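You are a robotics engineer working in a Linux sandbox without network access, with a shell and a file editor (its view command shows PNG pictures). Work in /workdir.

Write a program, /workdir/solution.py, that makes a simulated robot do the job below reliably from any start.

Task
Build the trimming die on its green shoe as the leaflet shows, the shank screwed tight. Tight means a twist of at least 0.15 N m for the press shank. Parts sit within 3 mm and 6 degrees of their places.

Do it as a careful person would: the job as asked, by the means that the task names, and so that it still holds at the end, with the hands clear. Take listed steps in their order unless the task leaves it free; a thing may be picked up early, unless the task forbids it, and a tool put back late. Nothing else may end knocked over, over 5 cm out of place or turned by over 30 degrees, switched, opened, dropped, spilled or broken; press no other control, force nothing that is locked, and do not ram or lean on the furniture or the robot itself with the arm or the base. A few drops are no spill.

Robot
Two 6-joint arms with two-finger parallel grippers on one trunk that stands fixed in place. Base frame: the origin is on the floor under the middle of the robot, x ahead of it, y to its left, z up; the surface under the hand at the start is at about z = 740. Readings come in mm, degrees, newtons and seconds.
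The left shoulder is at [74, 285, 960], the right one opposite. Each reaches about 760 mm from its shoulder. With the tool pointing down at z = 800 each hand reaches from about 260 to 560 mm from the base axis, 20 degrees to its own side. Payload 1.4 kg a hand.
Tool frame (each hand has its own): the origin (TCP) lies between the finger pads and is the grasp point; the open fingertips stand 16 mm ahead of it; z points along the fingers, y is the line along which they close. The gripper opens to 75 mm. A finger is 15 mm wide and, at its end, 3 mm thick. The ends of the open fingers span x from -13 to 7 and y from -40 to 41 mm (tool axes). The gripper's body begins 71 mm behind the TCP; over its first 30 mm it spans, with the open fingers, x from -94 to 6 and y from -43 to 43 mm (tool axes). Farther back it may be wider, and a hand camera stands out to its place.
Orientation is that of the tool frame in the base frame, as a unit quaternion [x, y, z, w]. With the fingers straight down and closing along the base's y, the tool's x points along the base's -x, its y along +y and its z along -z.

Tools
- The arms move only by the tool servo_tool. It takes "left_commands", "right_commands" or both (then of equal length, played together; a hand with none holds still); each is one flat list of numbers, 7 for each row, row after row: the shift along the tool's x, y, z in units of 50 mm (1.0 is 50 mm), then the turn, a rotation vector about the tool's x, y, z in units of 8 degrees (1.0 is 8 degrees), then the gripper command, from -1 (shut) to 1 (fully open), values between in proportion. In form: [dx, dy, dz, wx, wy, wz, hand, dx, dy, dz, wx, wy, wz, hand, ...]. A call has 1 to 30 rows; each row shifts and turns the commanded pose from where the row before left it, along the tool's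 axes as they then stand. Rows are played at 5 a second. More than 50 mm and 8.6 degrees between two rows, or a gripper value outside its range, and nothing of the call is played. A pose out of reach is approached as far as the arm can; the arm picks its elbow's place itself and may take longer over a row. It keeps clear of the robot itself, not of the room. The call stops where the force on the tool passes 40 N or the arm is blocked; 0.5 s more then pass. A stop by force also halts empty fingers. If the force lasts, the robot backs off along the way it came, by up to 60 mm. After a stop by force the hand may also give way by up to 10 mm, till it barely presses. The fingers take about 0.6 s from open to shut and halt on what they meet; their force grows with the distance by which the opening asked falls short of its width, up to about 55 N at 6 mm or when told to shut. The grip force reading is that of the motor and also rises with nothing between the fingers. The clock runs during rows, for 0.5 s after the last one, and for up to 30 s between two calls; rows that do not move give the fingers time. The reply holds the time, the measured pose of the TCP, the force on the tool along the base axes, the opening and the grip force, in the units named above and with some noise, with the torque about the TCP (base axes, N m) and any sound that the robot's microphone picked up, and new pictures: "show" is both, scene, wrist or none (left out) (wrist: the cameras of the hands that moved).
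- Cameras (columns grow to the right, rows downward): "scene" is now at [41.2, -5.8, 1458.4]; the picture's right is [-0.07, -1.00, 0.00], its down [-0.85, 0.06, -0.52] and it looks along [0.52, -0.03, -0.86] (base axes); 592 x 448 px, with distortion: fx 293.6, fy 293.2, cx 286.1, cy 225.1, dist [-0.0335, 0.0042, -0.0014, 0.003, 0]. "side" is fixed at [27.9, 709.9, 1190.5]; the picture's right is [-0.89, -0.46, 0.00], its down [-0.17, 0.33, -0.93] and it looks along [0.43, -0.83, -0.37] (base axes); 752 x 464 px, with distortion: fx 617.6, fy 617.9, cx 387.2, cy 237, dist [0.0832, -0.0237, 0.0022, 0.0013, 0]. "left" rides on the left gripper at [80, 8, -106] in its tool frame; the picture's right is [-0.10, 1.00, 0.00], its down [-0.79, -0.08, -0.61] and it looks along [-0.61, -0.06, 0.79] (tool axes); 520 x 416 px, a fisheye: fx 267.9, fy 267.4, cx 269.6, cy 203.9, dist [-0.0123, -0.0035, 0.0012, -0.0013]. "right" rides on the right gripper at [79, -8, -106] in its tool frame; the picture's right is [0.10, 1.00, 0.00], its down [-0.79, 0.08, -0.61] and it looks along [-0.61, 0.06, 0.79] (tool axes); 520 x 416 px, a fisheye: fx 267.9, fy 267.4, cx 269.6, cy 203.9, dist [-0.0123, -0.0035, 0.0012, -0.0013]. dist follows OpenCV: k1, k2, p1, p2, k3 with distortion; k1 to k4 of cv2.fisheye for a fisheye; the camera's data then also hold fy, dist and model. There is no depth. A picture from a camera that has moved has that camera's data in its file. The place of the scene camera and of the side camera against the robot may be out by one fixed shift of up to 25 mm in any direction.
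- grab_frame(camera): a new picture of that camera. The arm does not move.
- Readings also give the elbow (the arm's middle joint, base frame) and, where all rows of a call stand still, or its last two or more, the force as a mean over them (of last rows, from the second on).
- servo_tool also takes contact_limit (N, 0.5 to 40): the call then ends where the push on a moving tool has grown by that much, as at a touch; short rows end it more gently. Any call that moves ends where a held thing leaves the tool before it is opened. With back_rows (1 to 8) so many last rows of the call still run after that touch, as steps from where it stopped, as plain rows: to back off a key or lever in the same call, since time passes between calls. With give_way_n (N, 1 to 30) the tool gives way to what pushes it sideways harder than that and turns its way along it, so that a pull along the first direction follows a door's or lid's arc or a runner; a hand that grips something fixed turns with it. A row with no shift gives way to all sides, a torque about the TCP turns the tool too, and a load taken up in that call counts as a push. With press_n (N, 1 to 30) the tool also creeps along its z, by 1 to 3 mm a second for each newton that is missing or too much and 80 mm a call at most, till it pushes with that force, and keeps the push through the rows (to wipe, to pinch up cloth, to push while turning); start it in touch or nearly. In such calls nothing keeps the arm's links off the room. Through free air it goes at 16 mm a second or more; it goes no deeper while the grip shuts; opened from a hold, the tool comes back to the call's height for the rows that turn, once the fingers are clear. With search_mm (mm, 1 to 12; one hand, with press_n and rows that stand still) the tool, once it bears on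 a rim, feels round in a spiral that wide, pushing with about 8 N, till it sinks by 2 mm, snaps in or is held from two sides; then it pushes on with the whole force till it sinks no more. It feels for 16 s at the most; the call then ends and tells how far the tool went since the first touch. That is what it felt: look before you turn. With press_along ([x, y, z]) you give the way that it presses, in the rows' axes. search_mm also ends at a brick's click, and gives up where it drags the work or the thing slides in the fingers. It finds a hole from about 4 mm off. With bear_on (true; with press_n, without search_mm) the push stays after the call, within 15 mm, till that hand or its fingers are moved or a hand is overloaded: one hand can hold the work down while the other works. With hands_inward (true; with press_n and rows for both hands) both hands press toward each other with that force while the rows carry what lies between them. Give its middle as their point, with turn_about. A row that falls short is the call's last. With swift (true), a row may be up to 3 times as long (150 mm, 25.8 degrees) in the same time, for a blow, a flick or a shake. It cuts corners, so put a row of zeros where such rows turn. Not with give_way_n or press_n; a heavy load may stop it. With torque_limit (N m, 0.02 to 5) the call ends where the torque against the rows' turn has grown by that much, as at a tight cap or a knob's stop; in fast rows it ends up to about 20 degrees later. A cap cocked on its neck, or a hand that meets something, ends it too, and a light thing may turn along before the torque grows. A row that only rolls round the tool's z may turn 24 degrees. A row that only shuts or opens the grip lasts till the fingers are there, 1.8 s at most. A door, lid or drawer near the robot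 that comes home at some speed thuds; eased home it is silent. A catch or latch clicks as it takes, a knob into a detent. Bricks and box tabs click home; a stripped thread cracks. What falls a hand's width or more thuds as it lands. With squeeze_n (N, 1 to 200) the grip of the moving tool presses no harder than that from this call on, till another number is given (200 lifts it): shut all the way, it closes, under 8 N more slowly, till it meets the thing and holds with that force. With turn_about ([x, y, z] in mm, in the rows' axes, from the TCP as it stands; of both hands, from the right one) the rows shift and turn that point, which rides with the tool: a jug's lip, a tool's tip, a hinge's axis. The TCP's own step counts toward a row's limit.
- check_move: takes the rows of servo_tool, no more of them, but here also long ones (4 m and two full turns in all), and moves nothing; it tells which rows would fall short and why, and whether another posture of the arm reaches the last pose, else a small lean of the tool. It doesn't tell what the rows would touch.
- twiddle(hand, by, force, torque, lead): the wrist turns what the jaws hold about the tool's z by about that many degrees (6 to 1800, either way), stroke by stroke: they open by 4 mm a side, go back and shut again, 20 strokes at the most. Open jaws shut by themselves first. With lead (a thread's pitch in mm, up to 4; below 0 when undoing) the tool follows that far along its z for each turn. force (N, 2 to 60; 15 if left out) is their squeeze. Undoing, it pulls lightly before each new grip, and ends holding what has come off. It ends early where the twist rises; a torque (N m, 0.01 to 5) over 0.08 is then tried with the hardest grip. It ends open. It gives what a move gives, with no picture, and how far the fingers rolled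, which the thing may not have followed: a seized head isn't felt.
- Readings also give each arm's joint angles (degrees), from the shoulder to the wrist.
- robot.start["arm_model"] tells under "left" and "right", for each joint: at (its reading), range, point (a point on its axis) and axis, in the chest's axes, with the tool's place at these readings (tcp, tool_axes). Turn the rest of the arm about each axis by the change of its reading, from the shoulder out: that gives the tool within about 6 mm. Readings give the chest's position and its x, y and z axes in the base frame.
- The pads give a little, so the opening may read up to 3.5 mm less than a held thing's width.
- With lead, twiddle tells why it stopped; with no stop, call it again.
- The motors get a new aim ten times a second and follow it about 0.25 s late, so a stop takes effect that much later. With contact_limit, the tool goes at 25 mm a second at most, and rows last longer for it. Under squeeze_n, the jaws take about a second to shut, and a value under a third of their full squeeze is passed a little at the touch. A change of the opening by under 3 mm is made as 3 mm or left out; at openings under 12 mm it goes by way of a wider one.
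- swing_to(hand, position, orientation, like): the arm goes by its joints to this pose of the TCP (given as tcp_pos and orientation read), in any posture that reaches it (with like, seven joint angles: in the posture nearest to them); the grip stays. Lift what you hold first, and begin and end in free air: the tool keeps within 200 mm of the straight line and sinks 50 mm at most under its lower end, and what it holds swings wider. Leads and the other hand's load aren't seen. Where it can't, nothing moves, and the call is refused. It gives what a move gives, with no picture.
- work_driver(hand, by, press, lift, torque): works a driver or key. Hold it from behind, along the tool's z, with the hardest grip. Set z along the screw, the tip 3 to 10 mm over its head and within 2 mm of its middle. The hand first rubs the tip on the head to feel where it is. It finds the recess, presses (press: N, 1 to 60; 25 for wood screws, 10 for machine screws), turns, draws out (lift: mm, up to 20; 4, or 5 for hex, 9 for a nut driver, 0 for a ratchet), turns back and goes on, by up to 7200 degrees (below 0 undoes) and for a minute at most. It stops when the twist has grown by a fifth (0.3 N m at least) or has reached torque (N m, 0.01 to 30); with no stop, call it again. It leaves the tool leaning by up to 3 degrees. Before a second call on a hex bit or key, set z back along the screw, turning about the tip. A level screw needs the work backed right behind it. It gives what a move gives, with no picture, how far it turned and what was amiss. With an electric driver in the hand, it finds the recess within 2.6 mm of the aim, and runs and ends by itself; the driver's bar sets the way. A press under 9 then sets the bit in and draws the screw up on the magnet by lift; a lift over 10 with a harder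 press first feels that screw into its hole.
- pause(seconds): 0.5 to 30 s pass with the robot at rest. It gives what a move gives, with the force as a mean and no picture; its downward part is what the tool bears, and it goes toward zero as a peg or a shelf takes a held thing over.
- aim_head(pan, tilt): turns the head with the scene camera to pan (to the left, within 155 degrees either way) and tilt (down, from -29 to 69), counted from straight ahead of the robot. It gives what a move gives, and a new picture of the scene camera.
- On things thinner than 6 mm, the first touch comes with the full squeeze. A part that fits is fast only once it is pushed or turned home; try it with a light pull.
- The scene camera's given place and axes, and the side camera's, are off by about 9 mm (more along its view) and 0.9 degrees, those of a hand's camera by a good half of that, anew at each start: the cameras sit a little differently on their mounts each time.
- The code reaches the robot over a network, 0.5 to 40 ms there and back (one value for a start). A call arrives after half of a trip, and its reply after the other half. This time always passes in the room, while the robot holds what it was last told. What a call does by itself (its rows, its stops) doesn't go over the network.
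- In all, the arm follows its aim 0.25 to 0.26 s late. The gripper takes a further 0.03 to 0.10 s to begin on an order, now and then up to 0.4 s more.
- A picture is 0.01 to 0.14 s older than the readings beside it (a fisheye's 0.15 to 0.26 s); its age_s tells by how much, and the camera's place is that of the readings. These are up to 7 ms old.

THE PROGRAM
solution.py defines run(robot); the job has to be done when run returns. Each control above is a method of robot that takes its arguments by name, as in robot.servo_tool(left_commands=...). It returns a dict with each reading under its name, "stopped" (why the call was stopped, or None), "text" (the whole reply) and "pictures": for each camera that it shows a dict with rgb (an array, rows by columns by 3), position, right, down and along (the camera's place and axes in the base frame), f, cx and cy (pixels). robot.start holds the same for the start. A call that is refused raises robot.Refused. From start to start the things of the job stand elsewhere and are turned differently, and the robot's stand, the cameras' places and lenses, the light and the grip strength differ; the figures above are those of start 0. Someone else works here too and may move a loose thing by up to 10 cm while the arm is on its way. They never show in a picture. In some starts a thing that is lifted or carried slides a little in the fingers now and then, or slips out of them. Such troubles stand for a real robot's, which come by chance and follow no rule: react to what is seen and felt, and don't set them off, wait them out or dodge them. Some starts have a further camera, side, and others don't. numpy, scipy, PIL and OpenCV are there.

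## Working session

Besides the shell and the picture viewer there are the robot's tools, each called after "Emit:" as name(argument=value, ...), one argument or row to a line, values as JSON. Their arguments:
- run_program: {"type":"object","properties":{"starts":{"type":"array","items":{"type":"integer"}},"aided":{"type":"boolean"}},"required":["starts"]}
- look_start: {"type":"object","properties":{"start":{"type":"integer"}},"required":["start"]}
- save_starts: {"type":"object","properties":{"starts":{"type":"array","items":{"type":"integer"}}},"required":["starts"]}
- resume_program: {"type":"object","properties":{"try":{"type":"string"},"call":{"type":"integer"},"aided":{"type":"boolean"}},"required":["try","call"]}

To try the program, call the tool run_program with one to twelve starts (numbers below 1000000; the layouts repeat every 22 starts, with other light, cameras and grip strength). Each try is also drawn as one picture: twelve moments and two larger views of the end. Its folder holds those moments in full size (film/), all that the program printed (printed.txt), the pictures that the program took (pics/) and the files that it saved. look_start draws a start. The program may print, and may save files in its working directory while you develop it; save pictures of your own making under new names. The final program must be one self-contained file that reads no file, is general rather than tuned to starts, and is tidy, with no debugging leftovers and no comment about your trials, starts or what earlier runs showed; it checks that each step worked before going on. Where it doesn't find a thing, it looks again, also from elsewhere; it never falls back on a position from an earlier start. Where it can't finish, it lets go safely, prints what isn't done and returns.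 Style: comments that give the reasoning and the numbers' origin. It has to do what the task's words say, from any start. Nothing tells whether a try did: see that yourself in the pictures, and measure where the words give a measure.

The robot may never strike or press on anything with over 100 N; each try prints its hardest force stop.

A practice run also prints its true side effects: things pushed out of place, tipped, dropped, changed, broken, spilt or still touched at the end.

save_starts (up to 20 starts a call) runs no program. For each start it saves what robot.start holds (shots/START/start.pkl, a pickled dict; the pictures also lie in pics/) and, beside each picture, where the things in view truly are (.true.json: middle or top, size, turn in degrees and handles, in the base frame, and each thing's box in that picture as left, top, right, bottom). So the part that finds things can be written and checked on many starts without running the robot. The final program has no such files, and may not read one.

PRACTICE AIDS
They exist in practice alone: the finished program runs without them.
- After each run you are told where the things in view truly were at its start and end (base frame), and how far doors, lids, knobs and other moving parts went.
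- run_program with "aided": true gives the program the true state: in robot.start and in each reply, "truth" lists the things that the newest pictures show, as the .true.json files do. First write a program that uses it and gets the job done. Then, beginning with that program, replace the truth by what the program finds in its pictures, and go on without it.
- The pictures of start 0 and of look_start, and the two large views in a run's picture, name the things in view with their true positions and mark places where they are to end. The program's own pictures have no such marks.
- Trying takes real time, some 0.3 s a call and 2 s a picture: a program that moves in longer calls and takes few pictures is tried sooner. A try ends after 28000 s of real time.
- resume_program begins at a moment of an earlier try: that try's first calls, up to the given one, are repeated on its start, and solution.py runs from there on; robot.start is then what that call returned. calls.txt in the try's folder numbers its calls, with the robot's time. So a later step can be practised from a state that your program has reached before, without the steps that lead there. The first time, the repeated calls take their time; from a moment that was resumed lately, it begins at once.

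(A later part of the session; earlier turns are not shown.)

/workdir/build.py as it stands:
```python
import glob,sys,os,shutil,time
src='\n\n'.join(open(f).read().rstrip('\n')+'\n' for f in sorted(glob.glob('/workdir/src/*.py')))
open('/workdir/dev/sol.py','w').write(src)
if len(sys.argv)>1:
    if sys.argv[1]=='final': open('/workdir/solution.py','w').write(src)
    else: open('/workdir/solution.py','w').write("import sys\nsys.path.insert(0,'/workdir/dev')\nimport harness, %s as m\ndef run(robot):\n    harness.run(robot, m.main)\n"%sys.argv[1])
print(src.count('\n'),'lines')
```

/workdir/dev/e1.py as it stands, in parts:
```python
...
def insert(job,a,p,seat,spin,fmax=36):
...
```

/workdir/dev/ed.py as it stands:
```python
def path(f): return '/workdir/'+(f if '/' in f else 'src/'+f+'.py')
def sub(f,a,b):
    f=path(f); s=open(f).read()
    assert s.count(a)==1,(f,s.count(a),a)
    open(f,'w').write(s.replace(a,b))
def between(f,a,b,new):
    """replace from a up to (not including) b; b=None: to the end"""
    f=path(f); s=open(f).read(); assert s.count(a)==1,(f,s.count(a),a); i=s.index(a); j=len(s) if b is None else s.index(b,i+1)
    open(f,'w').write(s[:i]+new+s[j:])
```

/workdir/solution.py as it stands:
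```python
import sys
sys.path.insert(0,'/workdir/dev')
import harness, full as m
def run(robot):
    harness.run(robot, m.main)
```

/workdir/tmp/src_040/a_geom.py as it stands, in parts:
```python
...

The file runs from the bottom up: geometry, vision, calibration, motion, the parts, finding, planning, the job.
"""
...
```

```bash
cd /workdir && cat src/c_arm.py
```

```text
# ---------------------------------------------------------------------------
# The gripper, in its tool frame. The fingertips and the body are from the robot's
# description; the outline of the fingers and the camera's bracket are from pictures.
# ---------------------------------------------------------------------------

TIP, WIDE_OPEN = 16.0, 75.0
FINGER = np.array([(TIP, -5, 2.2), (-13, -27, 7.5), (-50, -77, 23.1), (-64, -98, 23.1)])  # z, -x end, thickness
FINGER_EDGE = 7.0  # its +x end, which faces the camera
LENS_CIRCLE = 1.0  # radians from the view's middle to the black corners of a fisheye picture


def finger_corners(gap, side):
    return np.array([[(x, side * (gap / 2 + t), z) for x in (FINGER_EDGE, end) for t in (0, thick)]
                     for z, end, thick in FINGER])


def finger_shape(gap):
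    """The edges that the hand's camera sees against the room: outer side, inner slope and tip."""
    rows = []
    for side in (-1, 1):
        c = finger_corners(gap, side)
        for a, b in ((c[0, 1], c[1, 1]), (c[1, 1], c[2, 1]), (c[0, 2], 0.2 * c[0, 2] + 0.8 * c[1, 2])):
            rows.append(edge_rows(np.linspace(a, b, 14)[2:-2], unit(b - a), (1, 0, 0), (0, side, 0), SHARP))
        tip = np.linspace(c[0, 0], c[0, 1], 6)[1:-1] - 2.1 * UP  # its corner is rounded off
        rows.append(edge_rows(tip, (0, 1, 0), (1, 0, 0), (0, 0, 1), SHARP))
    return Shape(rows, [])


def camera_mount(side):
    """The hand camera's nominal pose in the tool frame, as the pictures' data give it."""
    return shift(79.5, 7.4 * side, -106.1) @ rz(5.6 * side) @ ry(-37.76) @ rz(90)


def mask_gripper(shot, mount, gap):
    """Takes the hand's own fingers and body out of a shot, with 2 pixels to spare."""
    pieces = [c[i:i + 2].reshape(-1, 3) for c in (finger_corners(gap, -1), finger_corners(gap, 1)) for i in range(3)]
    pieces += [np.array([(x, y, z) for x in (-90, 9) for y in (y0, y0 + 25) for z in (-60, -170)])
               for y0 in range(-50, 50, 25)]
    own = np.zeros_like(shot.free)
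    for points in pieces:
        points = np.r_[points, ((points[:, None] + points) / 2).reshape(-1, 3)]
        uv = shot.lens(carry(inv(mount), points))
        cv2.fillConvexPoly(own, cv2.convexHull(np.round(uv).astype(np.int32)), 1)
    shot.free[cv2.dilate(own, np.ones((5, 5))) > 0] = 0
    rows, columns = np.indices(own.shape)
    shot.free[np.hypot(columns - shot.centre[0], rows - shot.centre[1]) > LENS_CIRCLE * shot.focus[0]] = 0


# ---------------------------------------------------------------------------
# Calibration. The hand lies degrees away from where the motors read it, so one Kalman
# filter learns both arms' errors from pictures of the shoe, whose place it learns too.
# ---------------------------------------------------------------------------

# For each arm, six numbers of each kind. The means and sigmas come from fitting this model
# to pictures of the shoe from all over the bench.
ARM_ERRORS = (
    ([0] * 6, [0.9, 0.7, 0.7, 2.5, 2.5, 2.8]),                                     # joint offsets
    ([0] * 6, [0.03, 0.03, 0.04, 0.05, 0.05, 0.05]),                               # the rest, at this posture
    ([0, 0.035, 0, 0.26, 0.2, 0], [0.001, 0.025, 0.035, 0.08, 0.07, 0.1]),         # sag, degrees a N m
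    ([-0.15, -0.04, 0, 0.01, -0.04, -0.03], [0.03] * 6),                           # play, by way of travel
    ([0, 0.27, 0.17, 0.08, 0.08, 0], [0.001, 0.001, 0.001, 0.05, 0.05, 0.06]),     # play, by side of the weight
    ([0] * 6, [3, 3, 6, 0.006, 0.006, 0.006]),                                     # the camera on its mount
    ([0, 0, 3, 0, -0.009, 0], [8, 4, 3, 0.006, 0.006, 0.0001]),                    # the arm on the trunk
)
PER_ARM = 6 * len(ARM_ERRORS)
POSTURE_MEMORY = 40.0  # degrees of joint travel over which the "rest" is forgotten
MOST_SURPRISE = 40.0  # chi squared on six numbers: four times what is still common
SHOT_NOISE = spread(0.12, 0.12, 0.12, 0.04, 0.04, 0.04)  # of a camera's pose, from rounded readings


class Calibration:
    """The state x holds the left arm's errors, the right arm's, and the shoe's x, y and heading."""

    def __init__(self):
        means, sigmas = (np.tile(np.ravel([e[i] for e in ARM_ERRORS]), 2) for i in (0, 1))
        self.x, self.P = np.r_[means, 0.0, 0.0, 0.0], np.diag(np.r_[sigmas, 1, 1, 1] ** 2)

    @staticmethod
    def block(side, kind):
        first = (0 if side > 0 else PER_ARM) + 6 * kind
        return slice(first, first + 6)

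    def error(self, side, causes):
        """True joint angles less the read ones, given what each of the first five kinds goes with."""
        return sum(self.x[self.block(side, k)] * cause for k, cause in enumerate(causes))

    def mount(self, side):
        return camera_mount(side) @ step_pose(self.x[self.block(side, 5)])

    def stand(self, side):
        """Takes the frame in which the arm reads its pose to the room's."""
        return shift(*arm_base(side)) @ step_pose(self.x[self.block(side, 6)]) @ shift(*-arm_base(side))

    def camera(self, side, q, causes):
        return self.stand(side) @ tool_pose(side, q + self.error(side, causes)) @ self.mount(side)

    def shoe(self):
        return shift(*self.x[-3:-1], SHOE_TOP) @ rz(self.x[-1])

    def set_shoe(self, T, mm, degrees):
        self.x[-3:] = *T[:2, 3], heading(T[:3, 0])
        self.P[-3:], self.P[:, -3:] = 0, 0
        self.P[-3:, -3:] = np.diag([mm, mm, degrees]) ** 2

    def travelled(self, side, degrees):
        rest, keep = self.block(side, 1), math.exp(-degrees / POSTURE_MEMORY)
        self.x[rest] *= keep
        self.P[rest] *= keep
        self.P[:, rest] *= keep
        self.P[rest, rest] += (1 - keep ** 2) * np.diag(ARM_ERRORS[1][1]) ** 2

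    def camera_slopes(self, side, q, causes):
        """The camera's step, in its own axes, for a unit of each state."""
        G = np.zeros((6, len(self.x)))
        J = step_in(inv(self.mount(side))) @ jacobian(side, q + self.error(side, causes))
        for k, cause in enumerate(causes):
            G[:, self.block(side, k)] = J * cause
        G[:, self.block(side, 5)] = np.eye(6)
        G[:, self.block(side, 6)] = step_in(inv(self.camera(side, q, causes)) @ shift(*arm_base(side)))
        return G

    def learn(self, fit, G, noise, P):
        """Takes in a fit whose shape steps by G for a unit of each state, unless it is too strange."""
        change, P, surprise = kalman(P, fit.rows @ G, fit.values, np.eye(len(fit.rows)) + fit.rows @ noise @ fit.rows.T)
        if surprise < MOST_SURPRISE:
            self.x, self.P = self.x + change, P
        return surprise < MOST_SURPRISE

    def learn_from_shoe(self, shot, blockers=()):
        """If the shoe is close by but not where it is expected, this posture is given errors of its own."""
        to_shoe = step_in(inv(self.shoe()) @ shot.T)
        G = -to_shoe @ self.camera_slopes(*shot.taken)
        G[:2, -3:-1], G[5, -1] = self.shoe()[:2, :2].T, np.pi / 180
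        noise, rest, needed = to_shoe @ SHOT_NOISE @ to_shoe.T, self.block(shot.taken[0], 1), 0.4
        for degrees in (0, 0.7):
            P = self.P.copy()
            P[rest, rest] += degrees ** 2 * np.eye(6)
            fit = Fit([shot], SHOE, self.shoe(), G @ P @ G.T + noise, blockers)
            fit.used = fit.score > needed and fit.count > 50 and self.learn(fit, G, noise, P)
            if fit.used or fit.count <= 50 or norm((shot.T - self.shoe())[:3, 3]) > 300:
                break
            needed = np.clip(fit.score + 0.15, 0.45, 0.6)
        shot.T = self.camera(*shot.taken)
        return fit

    def learn_from_fingers(self, arm, shot):
        """The hand's own fingers in a picture tell how the camera sits on the hand."""
        mount = self.mount(arm.side)
        G = np.zeros((6, len(self.x)))
        G[:, self.block(arm.side, 5)] = -step_in(mount)
        noise = spread(0.4, 0.15, 0.4, 0.3, 0.3, 0.3)
        fit = Fit([Shot(shot.picture, np.eye(4))], finger_shape(arm.gap), inv(mount), G @ self.P @ G.T + noise)
        return fit.score > 0.5 and self.learn(fit, G, noise, self.P)


# ---------------------------------------------------------------------------
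# Moving an arm
# ---------------------------------------------------------------------------

# The joints are springs with friction. These figures come from comparing commands with readings.
GIVE = np.degrees([1 / 80, 1 / 80, 1 / 80, 1 / 10, 1 / 10, 1 / 10])  # degrees for a N m
FLEX = np.array([0, 0.04, 0.03, 0.26, 0.2, 0.2])  # and so many more in the gears, which the motors cannot read
LAG = np.array([0.27, 0.21, 0.2, 0.35, 0.45, 0.42])  # degrees by which a moving joint trails its command
LAG_BY_LOAD = np.array([0, 0.055, 0.05, 0.07, 0.07, 0])  # and so many more for each N m that it bears
STILL = np.array([0.03, 0.06, 0.06, 0.08, 0.1, 0.15])  # joint moves too small to be worth making
ROW_MM, ROW_DEGREES, ROWS_PER_CALL = 44.0, 7.6, 30  # a little under the limits of servo_tool
ROW_NEWTONS = 3.0  # a push that grows faster throws the joints through their play with a knock
MOST_LEAD = 37.0  # the robot calls an arm blocked once its tool trails the command by 40 degrees
ROW_UNITS = np.repeat([50.0, math.radians(8)], 3)


class Arm:
    """Takes true poses and joint angles, and turns them into rows that allow for the arm's errors and softness."""

    def __init__(self, robot, name, calibration):
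        self.robot, self.name, self.side, self.calibration = robot, name, SIDES[name], calibration
        self.q, self.grip, self.stop = None, 1.0, None
        self.load = (0.0, np.zeros(3))  # newtons that pull the tool down (a push counts below 0), and where
        self.borne = 0.0  # those of them that the command allows for so far
        self.way = np.zeros(6)  # for each joint, which way it last ran
        self.lag = LAG.copy()
        self.doubt = np.tile(np.diag([0.3, 0.08]) ** 2, (6, 1, 1))  # covariance of each joint's aim and lag
        self.read(robot.start)
        self.aim = self.q.copy()  # the joint angles of the commanded pose, which is never reported

    def read(self, reply):
        reading = lambda key: np.array(reply[f"{self.name}_{key}"], float)
        T = pose(Rotation.from_quat(reading("orientation")).as_matrix(), reading("tcp_pos"))
        q = np.delete(reading("joint angles"), 2)
        # The pose and the joint angles are both rounded; blend them by their precision.
        J, miss = jacobian(self.side, q), step_of(inv(tool_pose(self.side, q)) @ T)
        q = q + kalman(0.04 ** 2 * np.eye(6), J, miss, spread(0.1, 0.1, 0.1, 0.07, 0.07, 0.07))[0]
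        if self.q is not None:
            self.calibration.travelled(self.side, norm(q - self.q))
        self.q, self.reply = q, reply
        self.gap, self.force = float(reading("finger_gap")), reading("ft_force")

    def strain(self, q, way, newtons):
        """What the calibration's errors go with, how far a load bends the gears, and the command's lead."""
        extra = joint_torques(self.side, q, [(6, newtons, self.load[1])])
        own = joint_torques(self.side, q, LINK_WEIGHTS)
        lead = way * (self.lag + LAG_BY_LOAD * abs(own + extra)) - GIVE * extra
        leaning = np.tanh((own + extra) / (1, 0.8, 0.5, 0.1, 0.06, 0.03))  # N m that take a joint through its play
        return np.array([np.ones(6), np.ones(6), own, way, leaning]), FLEX * extra, lead

    def state(self):
        causes, flex, _ = self.strain(self.q, self.way, self.borne)
        return self.side, self.q + flex, causes

    def joints(self):
        side, q, causes = self.state()
        return q + self.calibration.error(side, causes)

    def links(self, q):
        stand = self.calibration.stand(self.side)
        return [stand @ F for F in links(self.side, q)]

    def joints_for(self, T):
        return joints_for(self.side, inv(self.calibration.stand(self.side)) @ T)

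    def stretch_to(self, T):
        """Like joints_for, but beyond full stretch the tool leans towards the shoulder, by up to 4 degrees."""
        q = self.joints_for(T)
        axis = unit(np.cross(UP, arm_base(self.side) - T.reshape(-1, 4, 4)[-1, :3, 3]))
        for lean in np.radians(np.arange(0.5, 4.1, 0.5)):
            leant = moved_to(step_pose(np.r_[0, 0, 0, lean * axis]) @ T, T[..., :3, 3])
            q = np.where(q[..., 2:3] > 23, q, self.joints_for(leant))
        return q

    def room(self, q, newtons=0.0):
        """Degrees that the commands for true joint angles stay short of the stops, with and without a load."""
        aim = q - self.calibration.x[self.calibration.block(self.side, 0)]
        room = np.array(joint_room(aim))
        if newtons > 1:
            aim = aim[room > 0]
            lead = GIVE * joint_torques(self.side, aim, [(6, newtons, np.zeros(3))])
            room[room > 0] = np.minimum(room[room > 0], joint_room(aim - lead))
        return room

    def strength(self, q):
        """The hardest push straight down or up that the arm can give in a posture."""
        lead = GIVE * joint_torques(self.side, q, [(6, 1.0, TIP * UP)])
        return MOST_LEAD / norm((lead[..., None] * joint_axes(self.side, links(self.side, q))).sum(-2))

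    def tool(self):
        return self.links(self.joints())[6]

    def play(self, aims, rest=0, **options):
        """Sends one row for each set of commanded joint angles, then rows that stand still."""
        poses = tool_pose(self.side, np.vstack([self.aim, *aims]))
        rows = []
        for whole in inv(poses[:-1]) @ poses[1:]:
            step = step_of(whole)
            count = math.ceil(max(norm(step[:3]) / 49.5, math.degrees(norm(step[3:])) / 8.5, 0.1))
            parts = steps_poses(np.linspace(0, step, count + 1))
            rows += [np.r_[step_of(part) / ROW_UNITS, self.grip] for part in inv(parts[:-1]) @ parts[1:]]
        rows += [np.r_[np.zeros(6), self.grip]] * rest
        for first in range(0, len(rows), ROWS_PER_CALL):
            commands = np.ravel(rows[first:first + ROWS_PER_CALL]).tolist()
            self.read(self.robot.servo_tool(**{f"{self.name}_commands": commands}, **options))
            if self.reply["stopped"] or any("out of reach" in key for key in self.reply):
                self.stop = self.reply["stopped"] or "out of reach"
                self.read(self.robot.pause(seconds=1.0))
                # The robot now aims within some 3 degrees of where it stands.
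                self.aim, self.borne, self.doubt[:, 0, 0] = self.q.copy(), 0.0, 3.0 ** 2
                return False
        self.aim = np.array(aims[-1]) if len(aims) else self.aim
        return True

    def follow(self, path, pace=1.0, rest=0, free=True, **options):
        """Moves along straight lines between true joint angles, at that share of the top speed."""
        path = np.vstack([self.joints(), *path])
        if not np.isfinite(path).all():
            self.stop = "out of reach"
            return False
        fine = np.vstack([path[:1]] + [np.linspace(a, b, 13)[1:] for a, b in zip(path, path[1:])])
        poses = tool_pose(self.side, fine)
        steps = inv(poses[:-1]) @ poses[1:]
        length = np.r_[0, np.cumsum(np.maximum(norm(steps[:, :3, 3]) / ROW_MM, np.degrees(
            Rotation.from_matrix(steps[:, :3, :3]).magnitude()) / ROW_DEGREES) + 1e-9)]
        # Short rows at both ends keep the arm from overshooting and leave room for the lag.
        count = math.ceil(max(length[-1] / pace + 1.3, abs(self.load[0] - self.borne) / ROW_NEWTONS))
        speeds = np.minimum(1, np.minimum(0.4 + 0.4 * np.arange(count), 0.3 + 0.35 * np.arange(count)[::-1]) / pace)
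        marks = np.cumsum(speeds) / speeds.sum() * length[-1]
        way, turned, aims, run = self.way, path[0], [], np.zeros(6)
        for q in np.array([np.interp(marks, length, column) for column in fine.T]).T:
            turning = abs(q - turned) > STILL
            run = np.where(turning, np.where(np.sign(q - turned) == way, run, 0) + abs(q - turned), run)
            way, turned = np.where(turning, np.sign(q - turned), way), np.where(turning, q, turned)
            self.borne += np.clip(self.load[0] - self.borne, -ROW_NEWTONS, ROW_NEWTONS)
            causes, flex, lead = self.strain(q, way, self.borne)
            aim = q - self.calibration.error(self.side, causes) - flex + lead
            aims.append(np.clip(aim, *(JOINT_RANGE + (0.7, -0.7)).T))
        done = self.play(aims, rest, **options)
        self.way = way
        self.doubt += np.diag([0.02, 0.003]) ** 2 * (1 + norm(path[-1] - path[0]))
        if done and free and rest:
            self.learn_lead(path[-1] - self.joints(), run > 0.5)
        return done

    def learn_lead(self, miss, ran):
        """In free air a joint that has run some way ends on its mark, and any other within its lag of it."""
        for j in range(6):
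            H, noise = ([1, self.way[j]], 0.2) if ran[j] else ([1, 0], 0.7)
            if abs(miss[j]) > 1.5:
                self.doubt[j, 0, 0] += miss[j] ** 2
            change, self.doubt[j], _ = kalman(self.doubt[j], np.array([H]), miss[[j]], noise ** 2)
            self.aim[j] -= change[0]
            self.lag[j] += change[1]

    def glide(self, T, pace=1.0, rest=0, **options):
        """Moves the tool along a straight line."""
        start = self.tool()
        step = step_of(inv(start) @ T)
        count = math.ceil(norm(step[:3]) / 15 + 0.01)
        poses = start @ steps_poses(np.linspace(0, step, count + 1)[1:])
        return self.follow(self.stretch_to(poses), pace, rest, **options)

    def reach(self, T, pace, tolerance=2.0):
        """Glides to a pose in free air, and puts right a miss across the fingers."""
        miss = np.zeros(6)
        for _ in range(4):
            if not self.glide(T, pace, 2):
                return False
            if norm(carry(inv(T), self.tool()[:3, 3])[:2]) < tolerance:
                break
            before, miss = miss, np.clip(self.stretch_to(T) - self.joints(), -1, 1)
            lasting = 0.6 * miss * (miss * before > 0)  # a joint that ends on the same side twice has a wrong aim
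            self.aim -= lasting
            self.doubt[:, 0, 0] += lasting ** 2
        return True

    def set_opening(self, gap):
        """The fingers follow with the next rows."""
        self.grip = float(np.clip(2 * gap / WIDE_OPEN - 1, -1, 1))

    def shoot(self):
        picture = self.robot.grab_frame(camera=self.name)["pictures"][self.name]
        shot = Shot(picture, self.calibration.camera(*self.state()))
        shot.taken = self.state()
        mask_gripper(shot, self.calibration.mount(self.side), self.gap)
        return shot
```

```bash
cd /workdir && cat src/e_parts.py src/g_plan.py
```

```text
# ---------------------------------------------------------------------------
# The parts. Each has its origin in its middle and z up as it is built in. The sizes
# were measured by fitting these shapes to pictures from the hand cameras.
# ---------------------------------------------------------------------------

TABLE_TOP, MAT_TOP, SHOE_TOP = 740.0, 752.0, 784.0
BRUSH = 1.5  # the bench counts as this much lower, since fingertips on so soft an arm may brush it
MAT_HALF = np.array([134.0, 400.0])
DOWEL_PLACES = [(x, y) for x in (-38, 38) for y in (-25, 25)]
PILLAR_PLACES = [(-76, 0), (76, 0)]
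SHOE = Shape([prism(oblong((-105, 105), (-54.9, 54.9)), (-31, 0), step=7),
              prism(oval(30.5, 10.7), (-31, 0), hole=True),
              *[prism(oval(6.2, x=x, y=y), (-31, 0), hole=True) for x, y in DOWEL_PLACES],
              *[prism(oval(8.2, x=x, y=y), (-31, 0), hole=True) for x, y in PILLAR_PLACES]],
             [box((-105, 105), (-55, 55), (-32, 0))])  # its origin is on its top

MAT = Shape([prism(oblong(*np.outer(MAT_HALF, (-1, 1))), (-12, 0), step=15)],
            [box(*np.outer(MAT_HALF, (-1, 1)), (-12, 0))])
RACK = Shape([prism(oblong((-46, 46), (-95, 95)), (0, 22), step=6),
              *[prism(oval(6.3, x=-25, y=y), (0, 22), hole=True) for y in (-75, -25, 25, 75)]],
             [box((-47, 47), (-95, 95), (0, 22))])
BARS = [((-76, 76), (-62, -48)), ((-76, 76), (48, 62)), ((-8, 8), (-48, 48))]
BATTENS = Shape([prism(oblong(*bar), (0, 8)) for bar in BARS], [box(*bar, (0, 8)) for bar in BARS])


def leaflet():
    """An A3 sheet that leans back at 62 degrees; its origin is the middle of its foot."""
    edges = prism(oblong((0, 297), (-210, 210)), (-1, 0), step=12)
    edges[:, :12] = carry(ry(-62), edges[:, :12].reshape(-1, 3)).reshape(-1, 12)
    return Shape([edges], [hull([(x, y, z) for y in (-210, 210) for x, z in ((1, 0), (190, 0), (141, 262))])])


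LEAFLET = leaflet()


def tube(radius, height, bore=0.0):
    return turned([(radius, -height / 2), (radius, height / 2)], (bore, bore))


def plate(thickness, opening, hole):
    z = (-thickness / 2, thickness / 2)
    return Shape([prism(oblong((-96, 96), (-22.9, 22.9)), z, step=6), prism(oval(*opening), z, hole=True),
                  *[prism(oval(hole, x=x), z, hole=True) for x, _ in PILLAR_PLACES]], [box((-96, 96), (-23, 23), z)])


def die_block():
    z, notch = (-9, 9), oval(32, 11.6, y=19, start=0, end=-181)
    return Shape([prism(np.r_[[(-52, 19.2), (-52, -19.2), (52, -19.2), (52, 19.2)], notch], z),
                  *[prism(oval(6.8, x=x, y=-5.5), z, hole=True) for x in (-38, 38)]],
                 [box((-52, 52), (-19.3, 7.5), z),
                  *[hull([(end * x, y, h) for x, y in ((12, 7.5), (27, 12), (32, 19.3), (52, 19.3), (52, 0), (12, 0))
                          for h in z]) for end in (-1, 1)]])


def punch():
    blade, head, stud = (-26, 16), (16, 26), (26, 38)
    return Shape([prism(oval(30, 10), blade), prism(oblong((-36.6, 36.6), (-15.6, 15.6)), head),
                  prism(oval(4.5), stud)],
                 [drum(30, blade, 10), box((-37, 37), (-16, 16), head), drum(4.7, stud)])


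JAW_ROOM = 6.0  # between a part and each open finger: three times the arm's usual miss
PAD = np.array([(0, 4), (0, 8), (0, 12), (3, 12)], float)  # spots on a finger's pad, as (x, z)


def grips(width, face, middles, pitches=range(-180, 180, 6), base=np.eye(4), extra=0.0):
    """Ways to close the jaws along y on a face (x range, z range), with a pad's middle near one of the
    given (x, z): the tool's poses in the part's frame, the width, a cost for a weak or slanting hold,
    and how far the fingers reach down the face."""
    k, spot, pitch = (v.ravel() for v in np.meshgrid(range(len(middles)), range(len(PAD)), pitches))
    aside, ahead = PAD[spot].T
    x, z = np.array(middles, float)[k].T
    G = shift(x, 0, z) @ tilted(0, pitch) @ shift(-aside, 0, -ahead)
    points = np.array([(u, 0, v) for u in np.arange(face[0][0], face[0][1] + 0.1, 2) for v in np.arange(*face[1], 1.0)])
    across, _, along = np.moveaxis(carry(inv(G), points + 0.5 * UP), -1, 0)
    on = ((-14 < along) & (along < TIP - 1) & (across < FINGER_EDGE - 1)
          & (across > np.interp(-along, -FINGER[:, 0], FINGER[:, 1]) + 1))
    count = on.sum(1) + 1e-9
    scatter = sum((on * v ** 2).sum(1) / count - ((on * v).sum(1) / count) ** 2 for v in (across, along))
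    span = np.sqrt(12 * np.maximum(scatter, 0))  # the length of a line of contact that resists twisting as well
    cost = (12 / np.maximum(span, 1)) ** 2 + (ahead / 12) ** 3 + (x / 10) ** 2 + (np.minimum(abs(pitch), 70) / 70) ** 2
    good = span > 5.5
    return base @ G[good], np.full(good.sum(), width), cost[good] + extra, TIP - np.where(on, along, TIP).min(1)[good]


class Kind:
    """What is known about one kind of part.

    seats: the poses, in the shoe's frame, that such parts go to
    lead: how far above its seat it first meets what guides it
    weight, push: newtons, from its volume and stuff; and the most that it gets at its seat
    turns, flips: how many turns about z look alike (24 stands for round), and whether upside down does
    rests: the tilts at which it lies still on a level
    propped: how high the rack or the battens hold it
    leans: degrees about its x axis that the play of its guides allows
    """

    def __init__(self, name, colour, shape, ways, seats, lead, weight, push=6.0,
                 turns=24, flips=False, rests=(0,), propped=0, leans=()):
        self.name, self.colour, self.shape, self.seats, self.flips = name, colour, shape, seats, flips
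        self.grips, self.widths, self.costs, self.depths = (np.concatenate(column) for column in zip(*ways))
        self.gaps = np.minimum(self.widths + 2 * JAW_ROOM, WIDE_OPEN)
        self.lead, self.weight, self.push = lead, weight, push
        self.round, self.tight, self.propped = turns > 2, push > 20, propped
        self.leans = np.r_[0, leans, np.negative(leans)]
        self.spins = rz(np.arange(turns) * 360 / turns)
        self.likes = np.concatenate([self.spins, self.spins @ rx(180)]) if flips else self.spins
        points = shape.edges[shape.edges[:, 12] != RIM, :3]
        _, picks = np.unique(np.round(points / 7), axis=0, return_index=True)
        self.points, self.corners = points[picks], points[ConvexHull(points).vertices]
        self.rests = [shift(z=-carry(rx(a), self.corners)[:, 2].min()) @ rx(a) for a in rests]  # on a level at z = 0
        self.stands = self.rests + ([shift(z=propped - self.corners[:, 2].min())] if propped else [])
        balls = hand_balls(self.gaps.min())
        self.outer_balls = balls[ConvexHull(balls[:, :3]).vertices]
        self.outer_places = np.c_[self.outer_balls[:, :3], np.ones(len(self.outer_balls))] @ self.grips.swapaxes(1, 2)


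def seats(places, z):
    return [shift(x, y, z) for x, y in places]


def round_grips(radius, z, middles, **more):
    return [grips(2 * radius, ((0, 0), z), [(0, m) for m in middles], **more)]


def end_grips(length, radius):
    middles = [(x, z) for x in (-radius / 2, 0, radius / 2) for z in (0, radius / 2)]
    return [grips(length, ((-radius, radius),) * 2, middles, (-5, 0, 5), rx(turn), extra=1) for turn in (90, -90)]


def flat_grips(width, x, z, middles, base=np.eye(4)):
    return [grips(width, ((-x, x), z), middles, range(-66, 67, 6), base)]


# Pins, pillars and bushes may sit tight; their push stays under the 40 N at which the robot stops a move.
PIN = Kind("dowel pin", "grey", turned([(5.3, -22), (5.8, -21), (5.8, 21), (5.3, 22)]),
           round_grips(6, (-21, 21), (12, 15, 18)) + end_grips(44, 4),
           seats(DOWEL_PLACES, -6), lead=28, weight=0.4, push=33, flips=True, rests=(0, 90))
BLOCK = Kind("die block", "grey", die_block(),
             sum((flat_grips(27.6, 16, (-9, 9), [(0, 2), (0, 6)], shift(y=-5.5) @ rz(turn)) for turn in (0, 180)), []),
             [rz(turn) @ shift(0, -19.5, 9) for turn in (0, 180)],
             lead=16, weight=4.0, turns=1, leans=(2.5, 4.5, 7, 9.5))
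PILLAR = Kind("guide pillar", "grey", tube(7.8, 122), round_grips(8, (-60, 60), (15, 30, 45, 54)),
              seats(PILLAR_PLACES, 33), lead=28, weight=1.9, push=27, flips=True, rests=(90,), propped=6)
COLLAR = Kind("stop collar", "red", tube(12.9, 23.6, 8.6), round_grips(13, (-12, 12), (0, 4, 8)),
              seats(PILLAR_PLACES, 12), lead=94, weight=0.4, flips=True, rests=(0, 90))
STRIPPER = Kind("stripper plate", "grey", plate(8, (33.8, 13.8), 9.2),
                flat_grips(46, 30, (-4, 4), [(x, z) for x in (-8, 0, 8) for z in (0, 3)]),
                [shift(z=28)], lead=70, weight=4.0, turns=2, propped=8, leans=(4, 8))
SPRING = Kind("die spring", "yellow", tube(13.5, 27.4, 8.6), round_grips(13.5, (-14, 14), (0, 4, 8)),
              seats(PILLAR_PLACES, 46), lead=62, weight=0.2, flips=True, rests=(0, 90))
PLATE = Kind("punch plate", "blue", plate(10, (32, 12.2), 11.7),
             flat_grips(46, 30, (-5, 5), [(x, z) for x in (-8, 0, 8) for z in (0, 3)]),
             [shift(z=65)], lead=34, weight=5.3, turns=2, propped=8, leans=(4, 8, 12))
BUSH = Kind("guide bush", "orange", turned([(11.2, -8.8), (11.2, 0.7), (14.3, 0.7), (14.3, 8.8)], (8.7, 8.7)),
            round_grips(14.4, (1, 9), (3.5, 5, 6.5)) + round_grips(11.3, (-9, -1), (-6,)),
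            seats(PILLAR_PLACES, 70), lead=33, weight=0.4, push=27, rests=(0, 66, 90, 180))
PUNCH = Kind("punch", "grey", punch(),
             flat_grips(32, 30, (16, 26), [(x, z) for x in (-8, 0, 8) for z in (20, 23)])
             + round_grips(30, (-26, 10), (-20, -14, -7, 0), base=rz(90), extra=2),
             [shift(z=54)], lead=42, weight=4.9, turns=2, rests=(0, 82), leans=(4, 7, 10))
SHANK = Kind("press shank", "grey",
             turned([(12.3, -20), (12.3, 4), (10, 4.5), (12.3, 14), (12.3, 18), (10.5, 20)], (4.8, 0)),
             round_grips(12.5, (-19, 19), (-12, -4, 4, 12)) + end_grips(40, 8),
             [shift(z=105)], lead=7, weight=1.2, rests=(0, 90, 180))  # its seat is where the thread begins
KINDS = [PIN, BLOCK, PILLAR, COLLAR, STRIPPER, SPRING, PLATE, BUSH, PUNCH, SHANK]  # in the leaflet's order
RODS = (PIN, PILLAR)


class Part:
    def __init__(self, kind, T, leaning=False):
        self.kind, self.T, self.leaning = kind, T, leaning
        self.seat, self.proud = None, 0.0  # once it is built in: its seat, and how far above that it is
        self.pushes = 0  # how often it was taken again to be pushed home

    def solids(self):
        return placed(self.T, self.kind.shape.solids)
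# ---------------------------------------------------------------------------
# Choosing grips, and stops on the way for a part that cannot go to its seat in one move
# ---------------------------------------------------------------------------

HOVER = 45.0  # back from a grip, from where the camera sees the part past the fingertips
MOVE_COST = 8.0  # a further move is as bad as a grip with barely a millimetre of room


def raised(arm, T, height):
    """Joint angles for a tool pose lifted by that much, and drawn in a little if the arm is at full stretch."""
    q = arm.joints_for(shift(z=height) @ T)
    inward = unit((arm_base(arm.side) - T[:3, 3]) * (1, 1, 0))
    return q if arm.room(q) > 2 else arm.stretch_to(shift(*(UP + 0.4 * inward) * height) @ T)


def cramp(distances, balls):
    """The cost of little room; an error of the hand's angle counts for more far from the fingertips."""
    room = ((distances - balls[:, 3]) / (1 + norm(balls[:, :3] - TIP * UP) / 70)).min(-1)
    return np.where(room > 1.0, (3 / np.maximum(room, 1.0)) ** 2, np.inf)


class Stances:
    """How an arm can hold a part at pose T: a cost for each grip and each of the poses that look alike.

    The hand comes and goes along its fingers, and has to carry the part as far as rise above T.
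    At the end of its reach it may take or leave a flat part with one of the leans.
    """

    def __init__(self, arm, kind, T, solids, rise, spins, leans=(0,), seat=None):
        self.spins, self.leans = np.repeat(spins, len(leans), 0), np.tile(leans, len(spins))
        self.arm, self.kind, self.T, self.seat, self.likes = arm, kind, T, seat, self.spins @ rx(self.leans)
        self.poses = T @ self.likes
        self.solids = solids, placed(T, kind.shape.solids)
        # As a first bound only the bench is in the way.
        floor = min(carry(T, kind.corners)[:, 2].min(), MAT_TOP) - BRUSH
        self.costs = cramp(np.einsum("lk,gbk->glb", self.poses[:, 2], kind.outer_places) - floor, kind.outer_balls)
        at = np.nonzero(np.isfinite(self.costs))
        tools = self.tools(*at)
        room = np.where(tools[:, 2, 2] < 0.2, arm.room(arm.joints_for(tools), kind.weight), -1)  # never from below
        for lift, back in ((rise, 0), (0, HOVER)):
            near = room > 1
            room[near] = np.minimum(room[near], arm.room(arm.joints_for(shift(z=lift) @ tools[near] @ shift(z=-back))))
        self.reach = np.full_like(self.costs, np.inf)
        self.reach[at] = np.where(room > 1, 6 / np.maximum(room, 1), np.inf)
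        self.reach += 2 * (kind.round and abs(T[2, 2]) < 0.5)  # it may roll
        self.reach += (self.leans / 4) ** 2 + 3 * (self.leans != 0)
        if seat is None:  # a lean takes one finger up the part's side
            lost = np.outer(kind.widths * abs(kind.grips[:, 1, 1]), np.radians(abs(self.leans)) / 2)
            self.reach += np.where(self.leans, np.maximum(9 - kind.depths[:, None] + lost, 0) ** 2, 0)
        self.costs += self.reach
        self.best, self.checked = self.costs.min(1), np.zeros(len(kind.grips), bool)

    def tools(self, grips, likes):
        return self.poses[likes] @ self.kind.grips[grips]

    def check(self, grips):
        """Takes everything in the way into account for those grips; this is slow, so it is done on demand."""
        grips = grips[~self.checked[grips]]
        for gap in np.unique(self.kind.gaps[grips]):
            chosen = grips[self.kind.gaps[grips] == gap]
            rows, likes = np.nonzero(np.isfinite(self.costs[chosen]))
            at, balls = (chosen[rows], likes), hand_balls(gap)
            tools, around = self.tools(*at), self.solids[0]
            costs = self.reach[at] + cramp(distance_to(np.concatenate(self.solids), carry(tools, balls[:, :3])), balls)
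            for back in (0, HOVER):
                fits = np.isfinite(costs)
                F = self.arm.links(self.arm.joints_for(tools[fits] @ shift(z=-back)))
                clear = (limb_clearance(F, around) > 8) & (ball_clearance(around, F[6], balls[balls[:, 2] < -70]) > 3)
                costs[fits] += np.where(clear, 0, np.inf)
            self.costs[at] = costs
        self.checked[grips], self.best[grips] = True, self.costs[grips].min(1)

    def like(self, grip):
        return self.costs[grip].argmin()

    def add(self, at, costs):
        self.reach[at] += costs
        self.costs[at] += costs
        self.best = self.costs.min(1)

    def shun(self, failed):
        """Adds a cost for holding the hand much as in a try that failed."""
        at = np.nonzero(np.isfinite(self.costs))
        for T in failed:
            self.add(at, 4 * np.exp(-((self.tools(*at) - T)[:, :3, :3] ** 2).sum((1, 2)) / 0.4))

    def prefer_strength(self):
        """Adds a cost for stances in which the arm gives way before the part has had its push."""
        at = np.nonzero(np.isfinite(self.costs))
        self.add(at, (np.maximum(self.kind.push - self.arm.strength(self.arm.joints_for(self.tools(*at))), 0) / 3) ** 2)

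    def prefer_long_strokes(self):
        """Adds a cost for how few degrees the hand can turn the part clockwise from each stance."""
        self.check(np.arange(len(self.best)))
        free, self.strokes = self.costs < 5, np.zeros(self.costs.shape)
        for k in range(1, len(self.likes)):
            free = free & np.roll(self.costs < 5, k, 1)
            self.strokes += free * 360 / len(self.likes)
        self.costs += (120 / (self.strokes + 15)) ** 2
        self.best = self.costs.min(1)


Move = namedtuple("Move", "cost part grip source target")


def cheapest_moves(kind, starts, stops, goals, direct=True, most=3):
    """The cheapest chain of moves from a start over any stops to a goal, as (cost, [(grip, from, to)]).

    Each place is a list of Stances, one for each arm. Chains are tried on the bounds, and the
    grips in them are checked, until one holds up.
    """
    places = starts + stops + goals
    first, last = len(starts), len(starts) + len(stops)
    while True:
        table = np.array([[stances.best for stances in place] for place in places])  # place, arm, grip
        to_go, rounds = np.r_[np.full(last, np.inf), np.zeros(len(goals))], []
        for left in range(most if stops else 1, 0, -1):
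            if left == 1 and not direct:
                to_go[last:] = np.inf
            onward = (table + to_go[:, None, None])[first:]
            rounds.append((onward.argmin(0) + first, onward.min(0) + kind.costs + MOVE_COST))
            to_go[:last] = (table[:last] + rounds[-1][1]).min((1, 2))
        here, chain, sure = to_go[:first].argmin(), [], True
        cost = to_go[here]
        while np.isfinite(cost) and here < last:
            targets, onward = rounds.pop()
            totals = table[here] + onward
            arm, grip = np.unravel_index(totals.argmin(), totals.shape)
            there = targets[arm, grip]
            chain.append((grip, places[here][arm], places[there][arm]))
            rivals = np.argsort(table[here, arm] + table[there, arm] + kind.costs, kind="stable")[:40]
            for stances in chain[-1][1:]:
                sure &= stances.checked[grip]
                stances.check(np.union1d(rivals, grip))
            here = there
        if sure:
            return cost, chain


def resting_places(kind, mat, things, count=8):
    """Poses in which a part could be set down on the roomiest spots of the mat."""
    inside = lambda points: (MAT_HALF - abs(carry(inv(mat), points)[..., :2])).min(-1)
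    spots = carry(mat, [(x, y, 0) for x in range(-105, 106, 15) for y in range(-375, 376, 15)])
    worth = np.min([distance_to(things, spots + 4 * UP), distance_to(things, spots + 20 * UP),
                    inside(spots) + 25, np.full(len(spots), 75)], 0) - spots[:, 0] / 20
    places = []
    for _ in range(count):
        spot = spots[worth.argmax()]
        worth[norm(spots - spot) < 85] = -np.inf
        for rest in kind.rests:
            turns = 1 if kind.round and abs(rest[2, 2]) > 0.5 else 12 if kind.flips or len(kind.spins) == 2 else 24
            places += list(shift(*spot) @ rz(15 * np.arange(turns)) @ rest)
    points = carry(np.array(places), kind.points)
    return np.array(places)[(distance_to(things, points).min(1) > 10) & (inside(points).min(1) > 3)]


def best_hold(kind, options):
    """The cost, grip and Stances of the best way to hold a part where it is."""
    cost, chain = cheapest_moves(kind, [options], [], [options])
    return (cost, *chain[0][:2]) if chain else (np.inf, None, None)


def next_move(arms, kind, starts, rests, goals, solids, failed, direct):
    """The first move of the best way to build in a part of that kind, or None.

    starts has each loose part with the solids around it, rests the poses in which it may be set
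    down, and goals each free seat with its pose in the room.
    """
    def place(T, around, *how):
        options = [Stances(arm, kind, T, around, *how) for arm in arms]
        for stances in options:
            stances.shun([tool for tool in failed if norm((tool - T)[:3, 3]) < 150])
        return options

    sources = [place(part.T, around, 30, kind.likes, kind.leans) for part, around in starts]
    # A part may be let go 2 mm above its seat.
    targets = [place(shift(z=2) @ T, solids, kind.lead + 10, kind.spins, kind.leans, seat) for seat, T in goals]
    for stances in sum(targets, []):
        stances.prefer_strength()
    cost, chain = cheapest_moves(kind, sources, [], targets, direct)
    if cost > 2 * MOVE_COST + 6:  # no chain of two moves costs less
        # Only a part that can fall over has to be stood up, and only for that may it lean at a stop.
        stops = [place(T, solids, 30, kind.likes, kind.leans if len(kind.rests) > 1 and T[2, 2] > 0.5 else (0,))
                 for T in rests]
        cost, chain = cheapest_moves(kind, sources, stops, targets, direct)
    if not chain:
        return None
    part = next(part for (part, _), source in zip(starts, sources) if chain[0][1] in source)
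    return Move(cost, part, *chain[0])
```

```bash
cd /workdir && python3 - <<'E'
import sys; sys.path.insert(0,'dev')
from ed import *
sub('a_geom','The file runs from the bottom up: geometry,','The file builds up in layers: geometry,')
E
awk 'length>120 {print FILENAME": "FNR}' src/*.py; python3 build.py final; python3 -m pyflakes solution.py 2>/dev/null; python3 -c "import solution"; grep -n -i "truth\|open(\|print(\|start [0-9]\|trial\|earlier run" solution.py; cp solution.py tmp/solution_041.py; rm -rf runs/03[0-6]_*
```

```text
2348 lines
2316:                print(f"The {part.kind.name} may still be twisted.")
2342:        print("The die is built and its shank is tight.")
2345:        print(f"Not finished: {trouble}. Not built in: {', '.join(missing) or 'nothing'}.",
```

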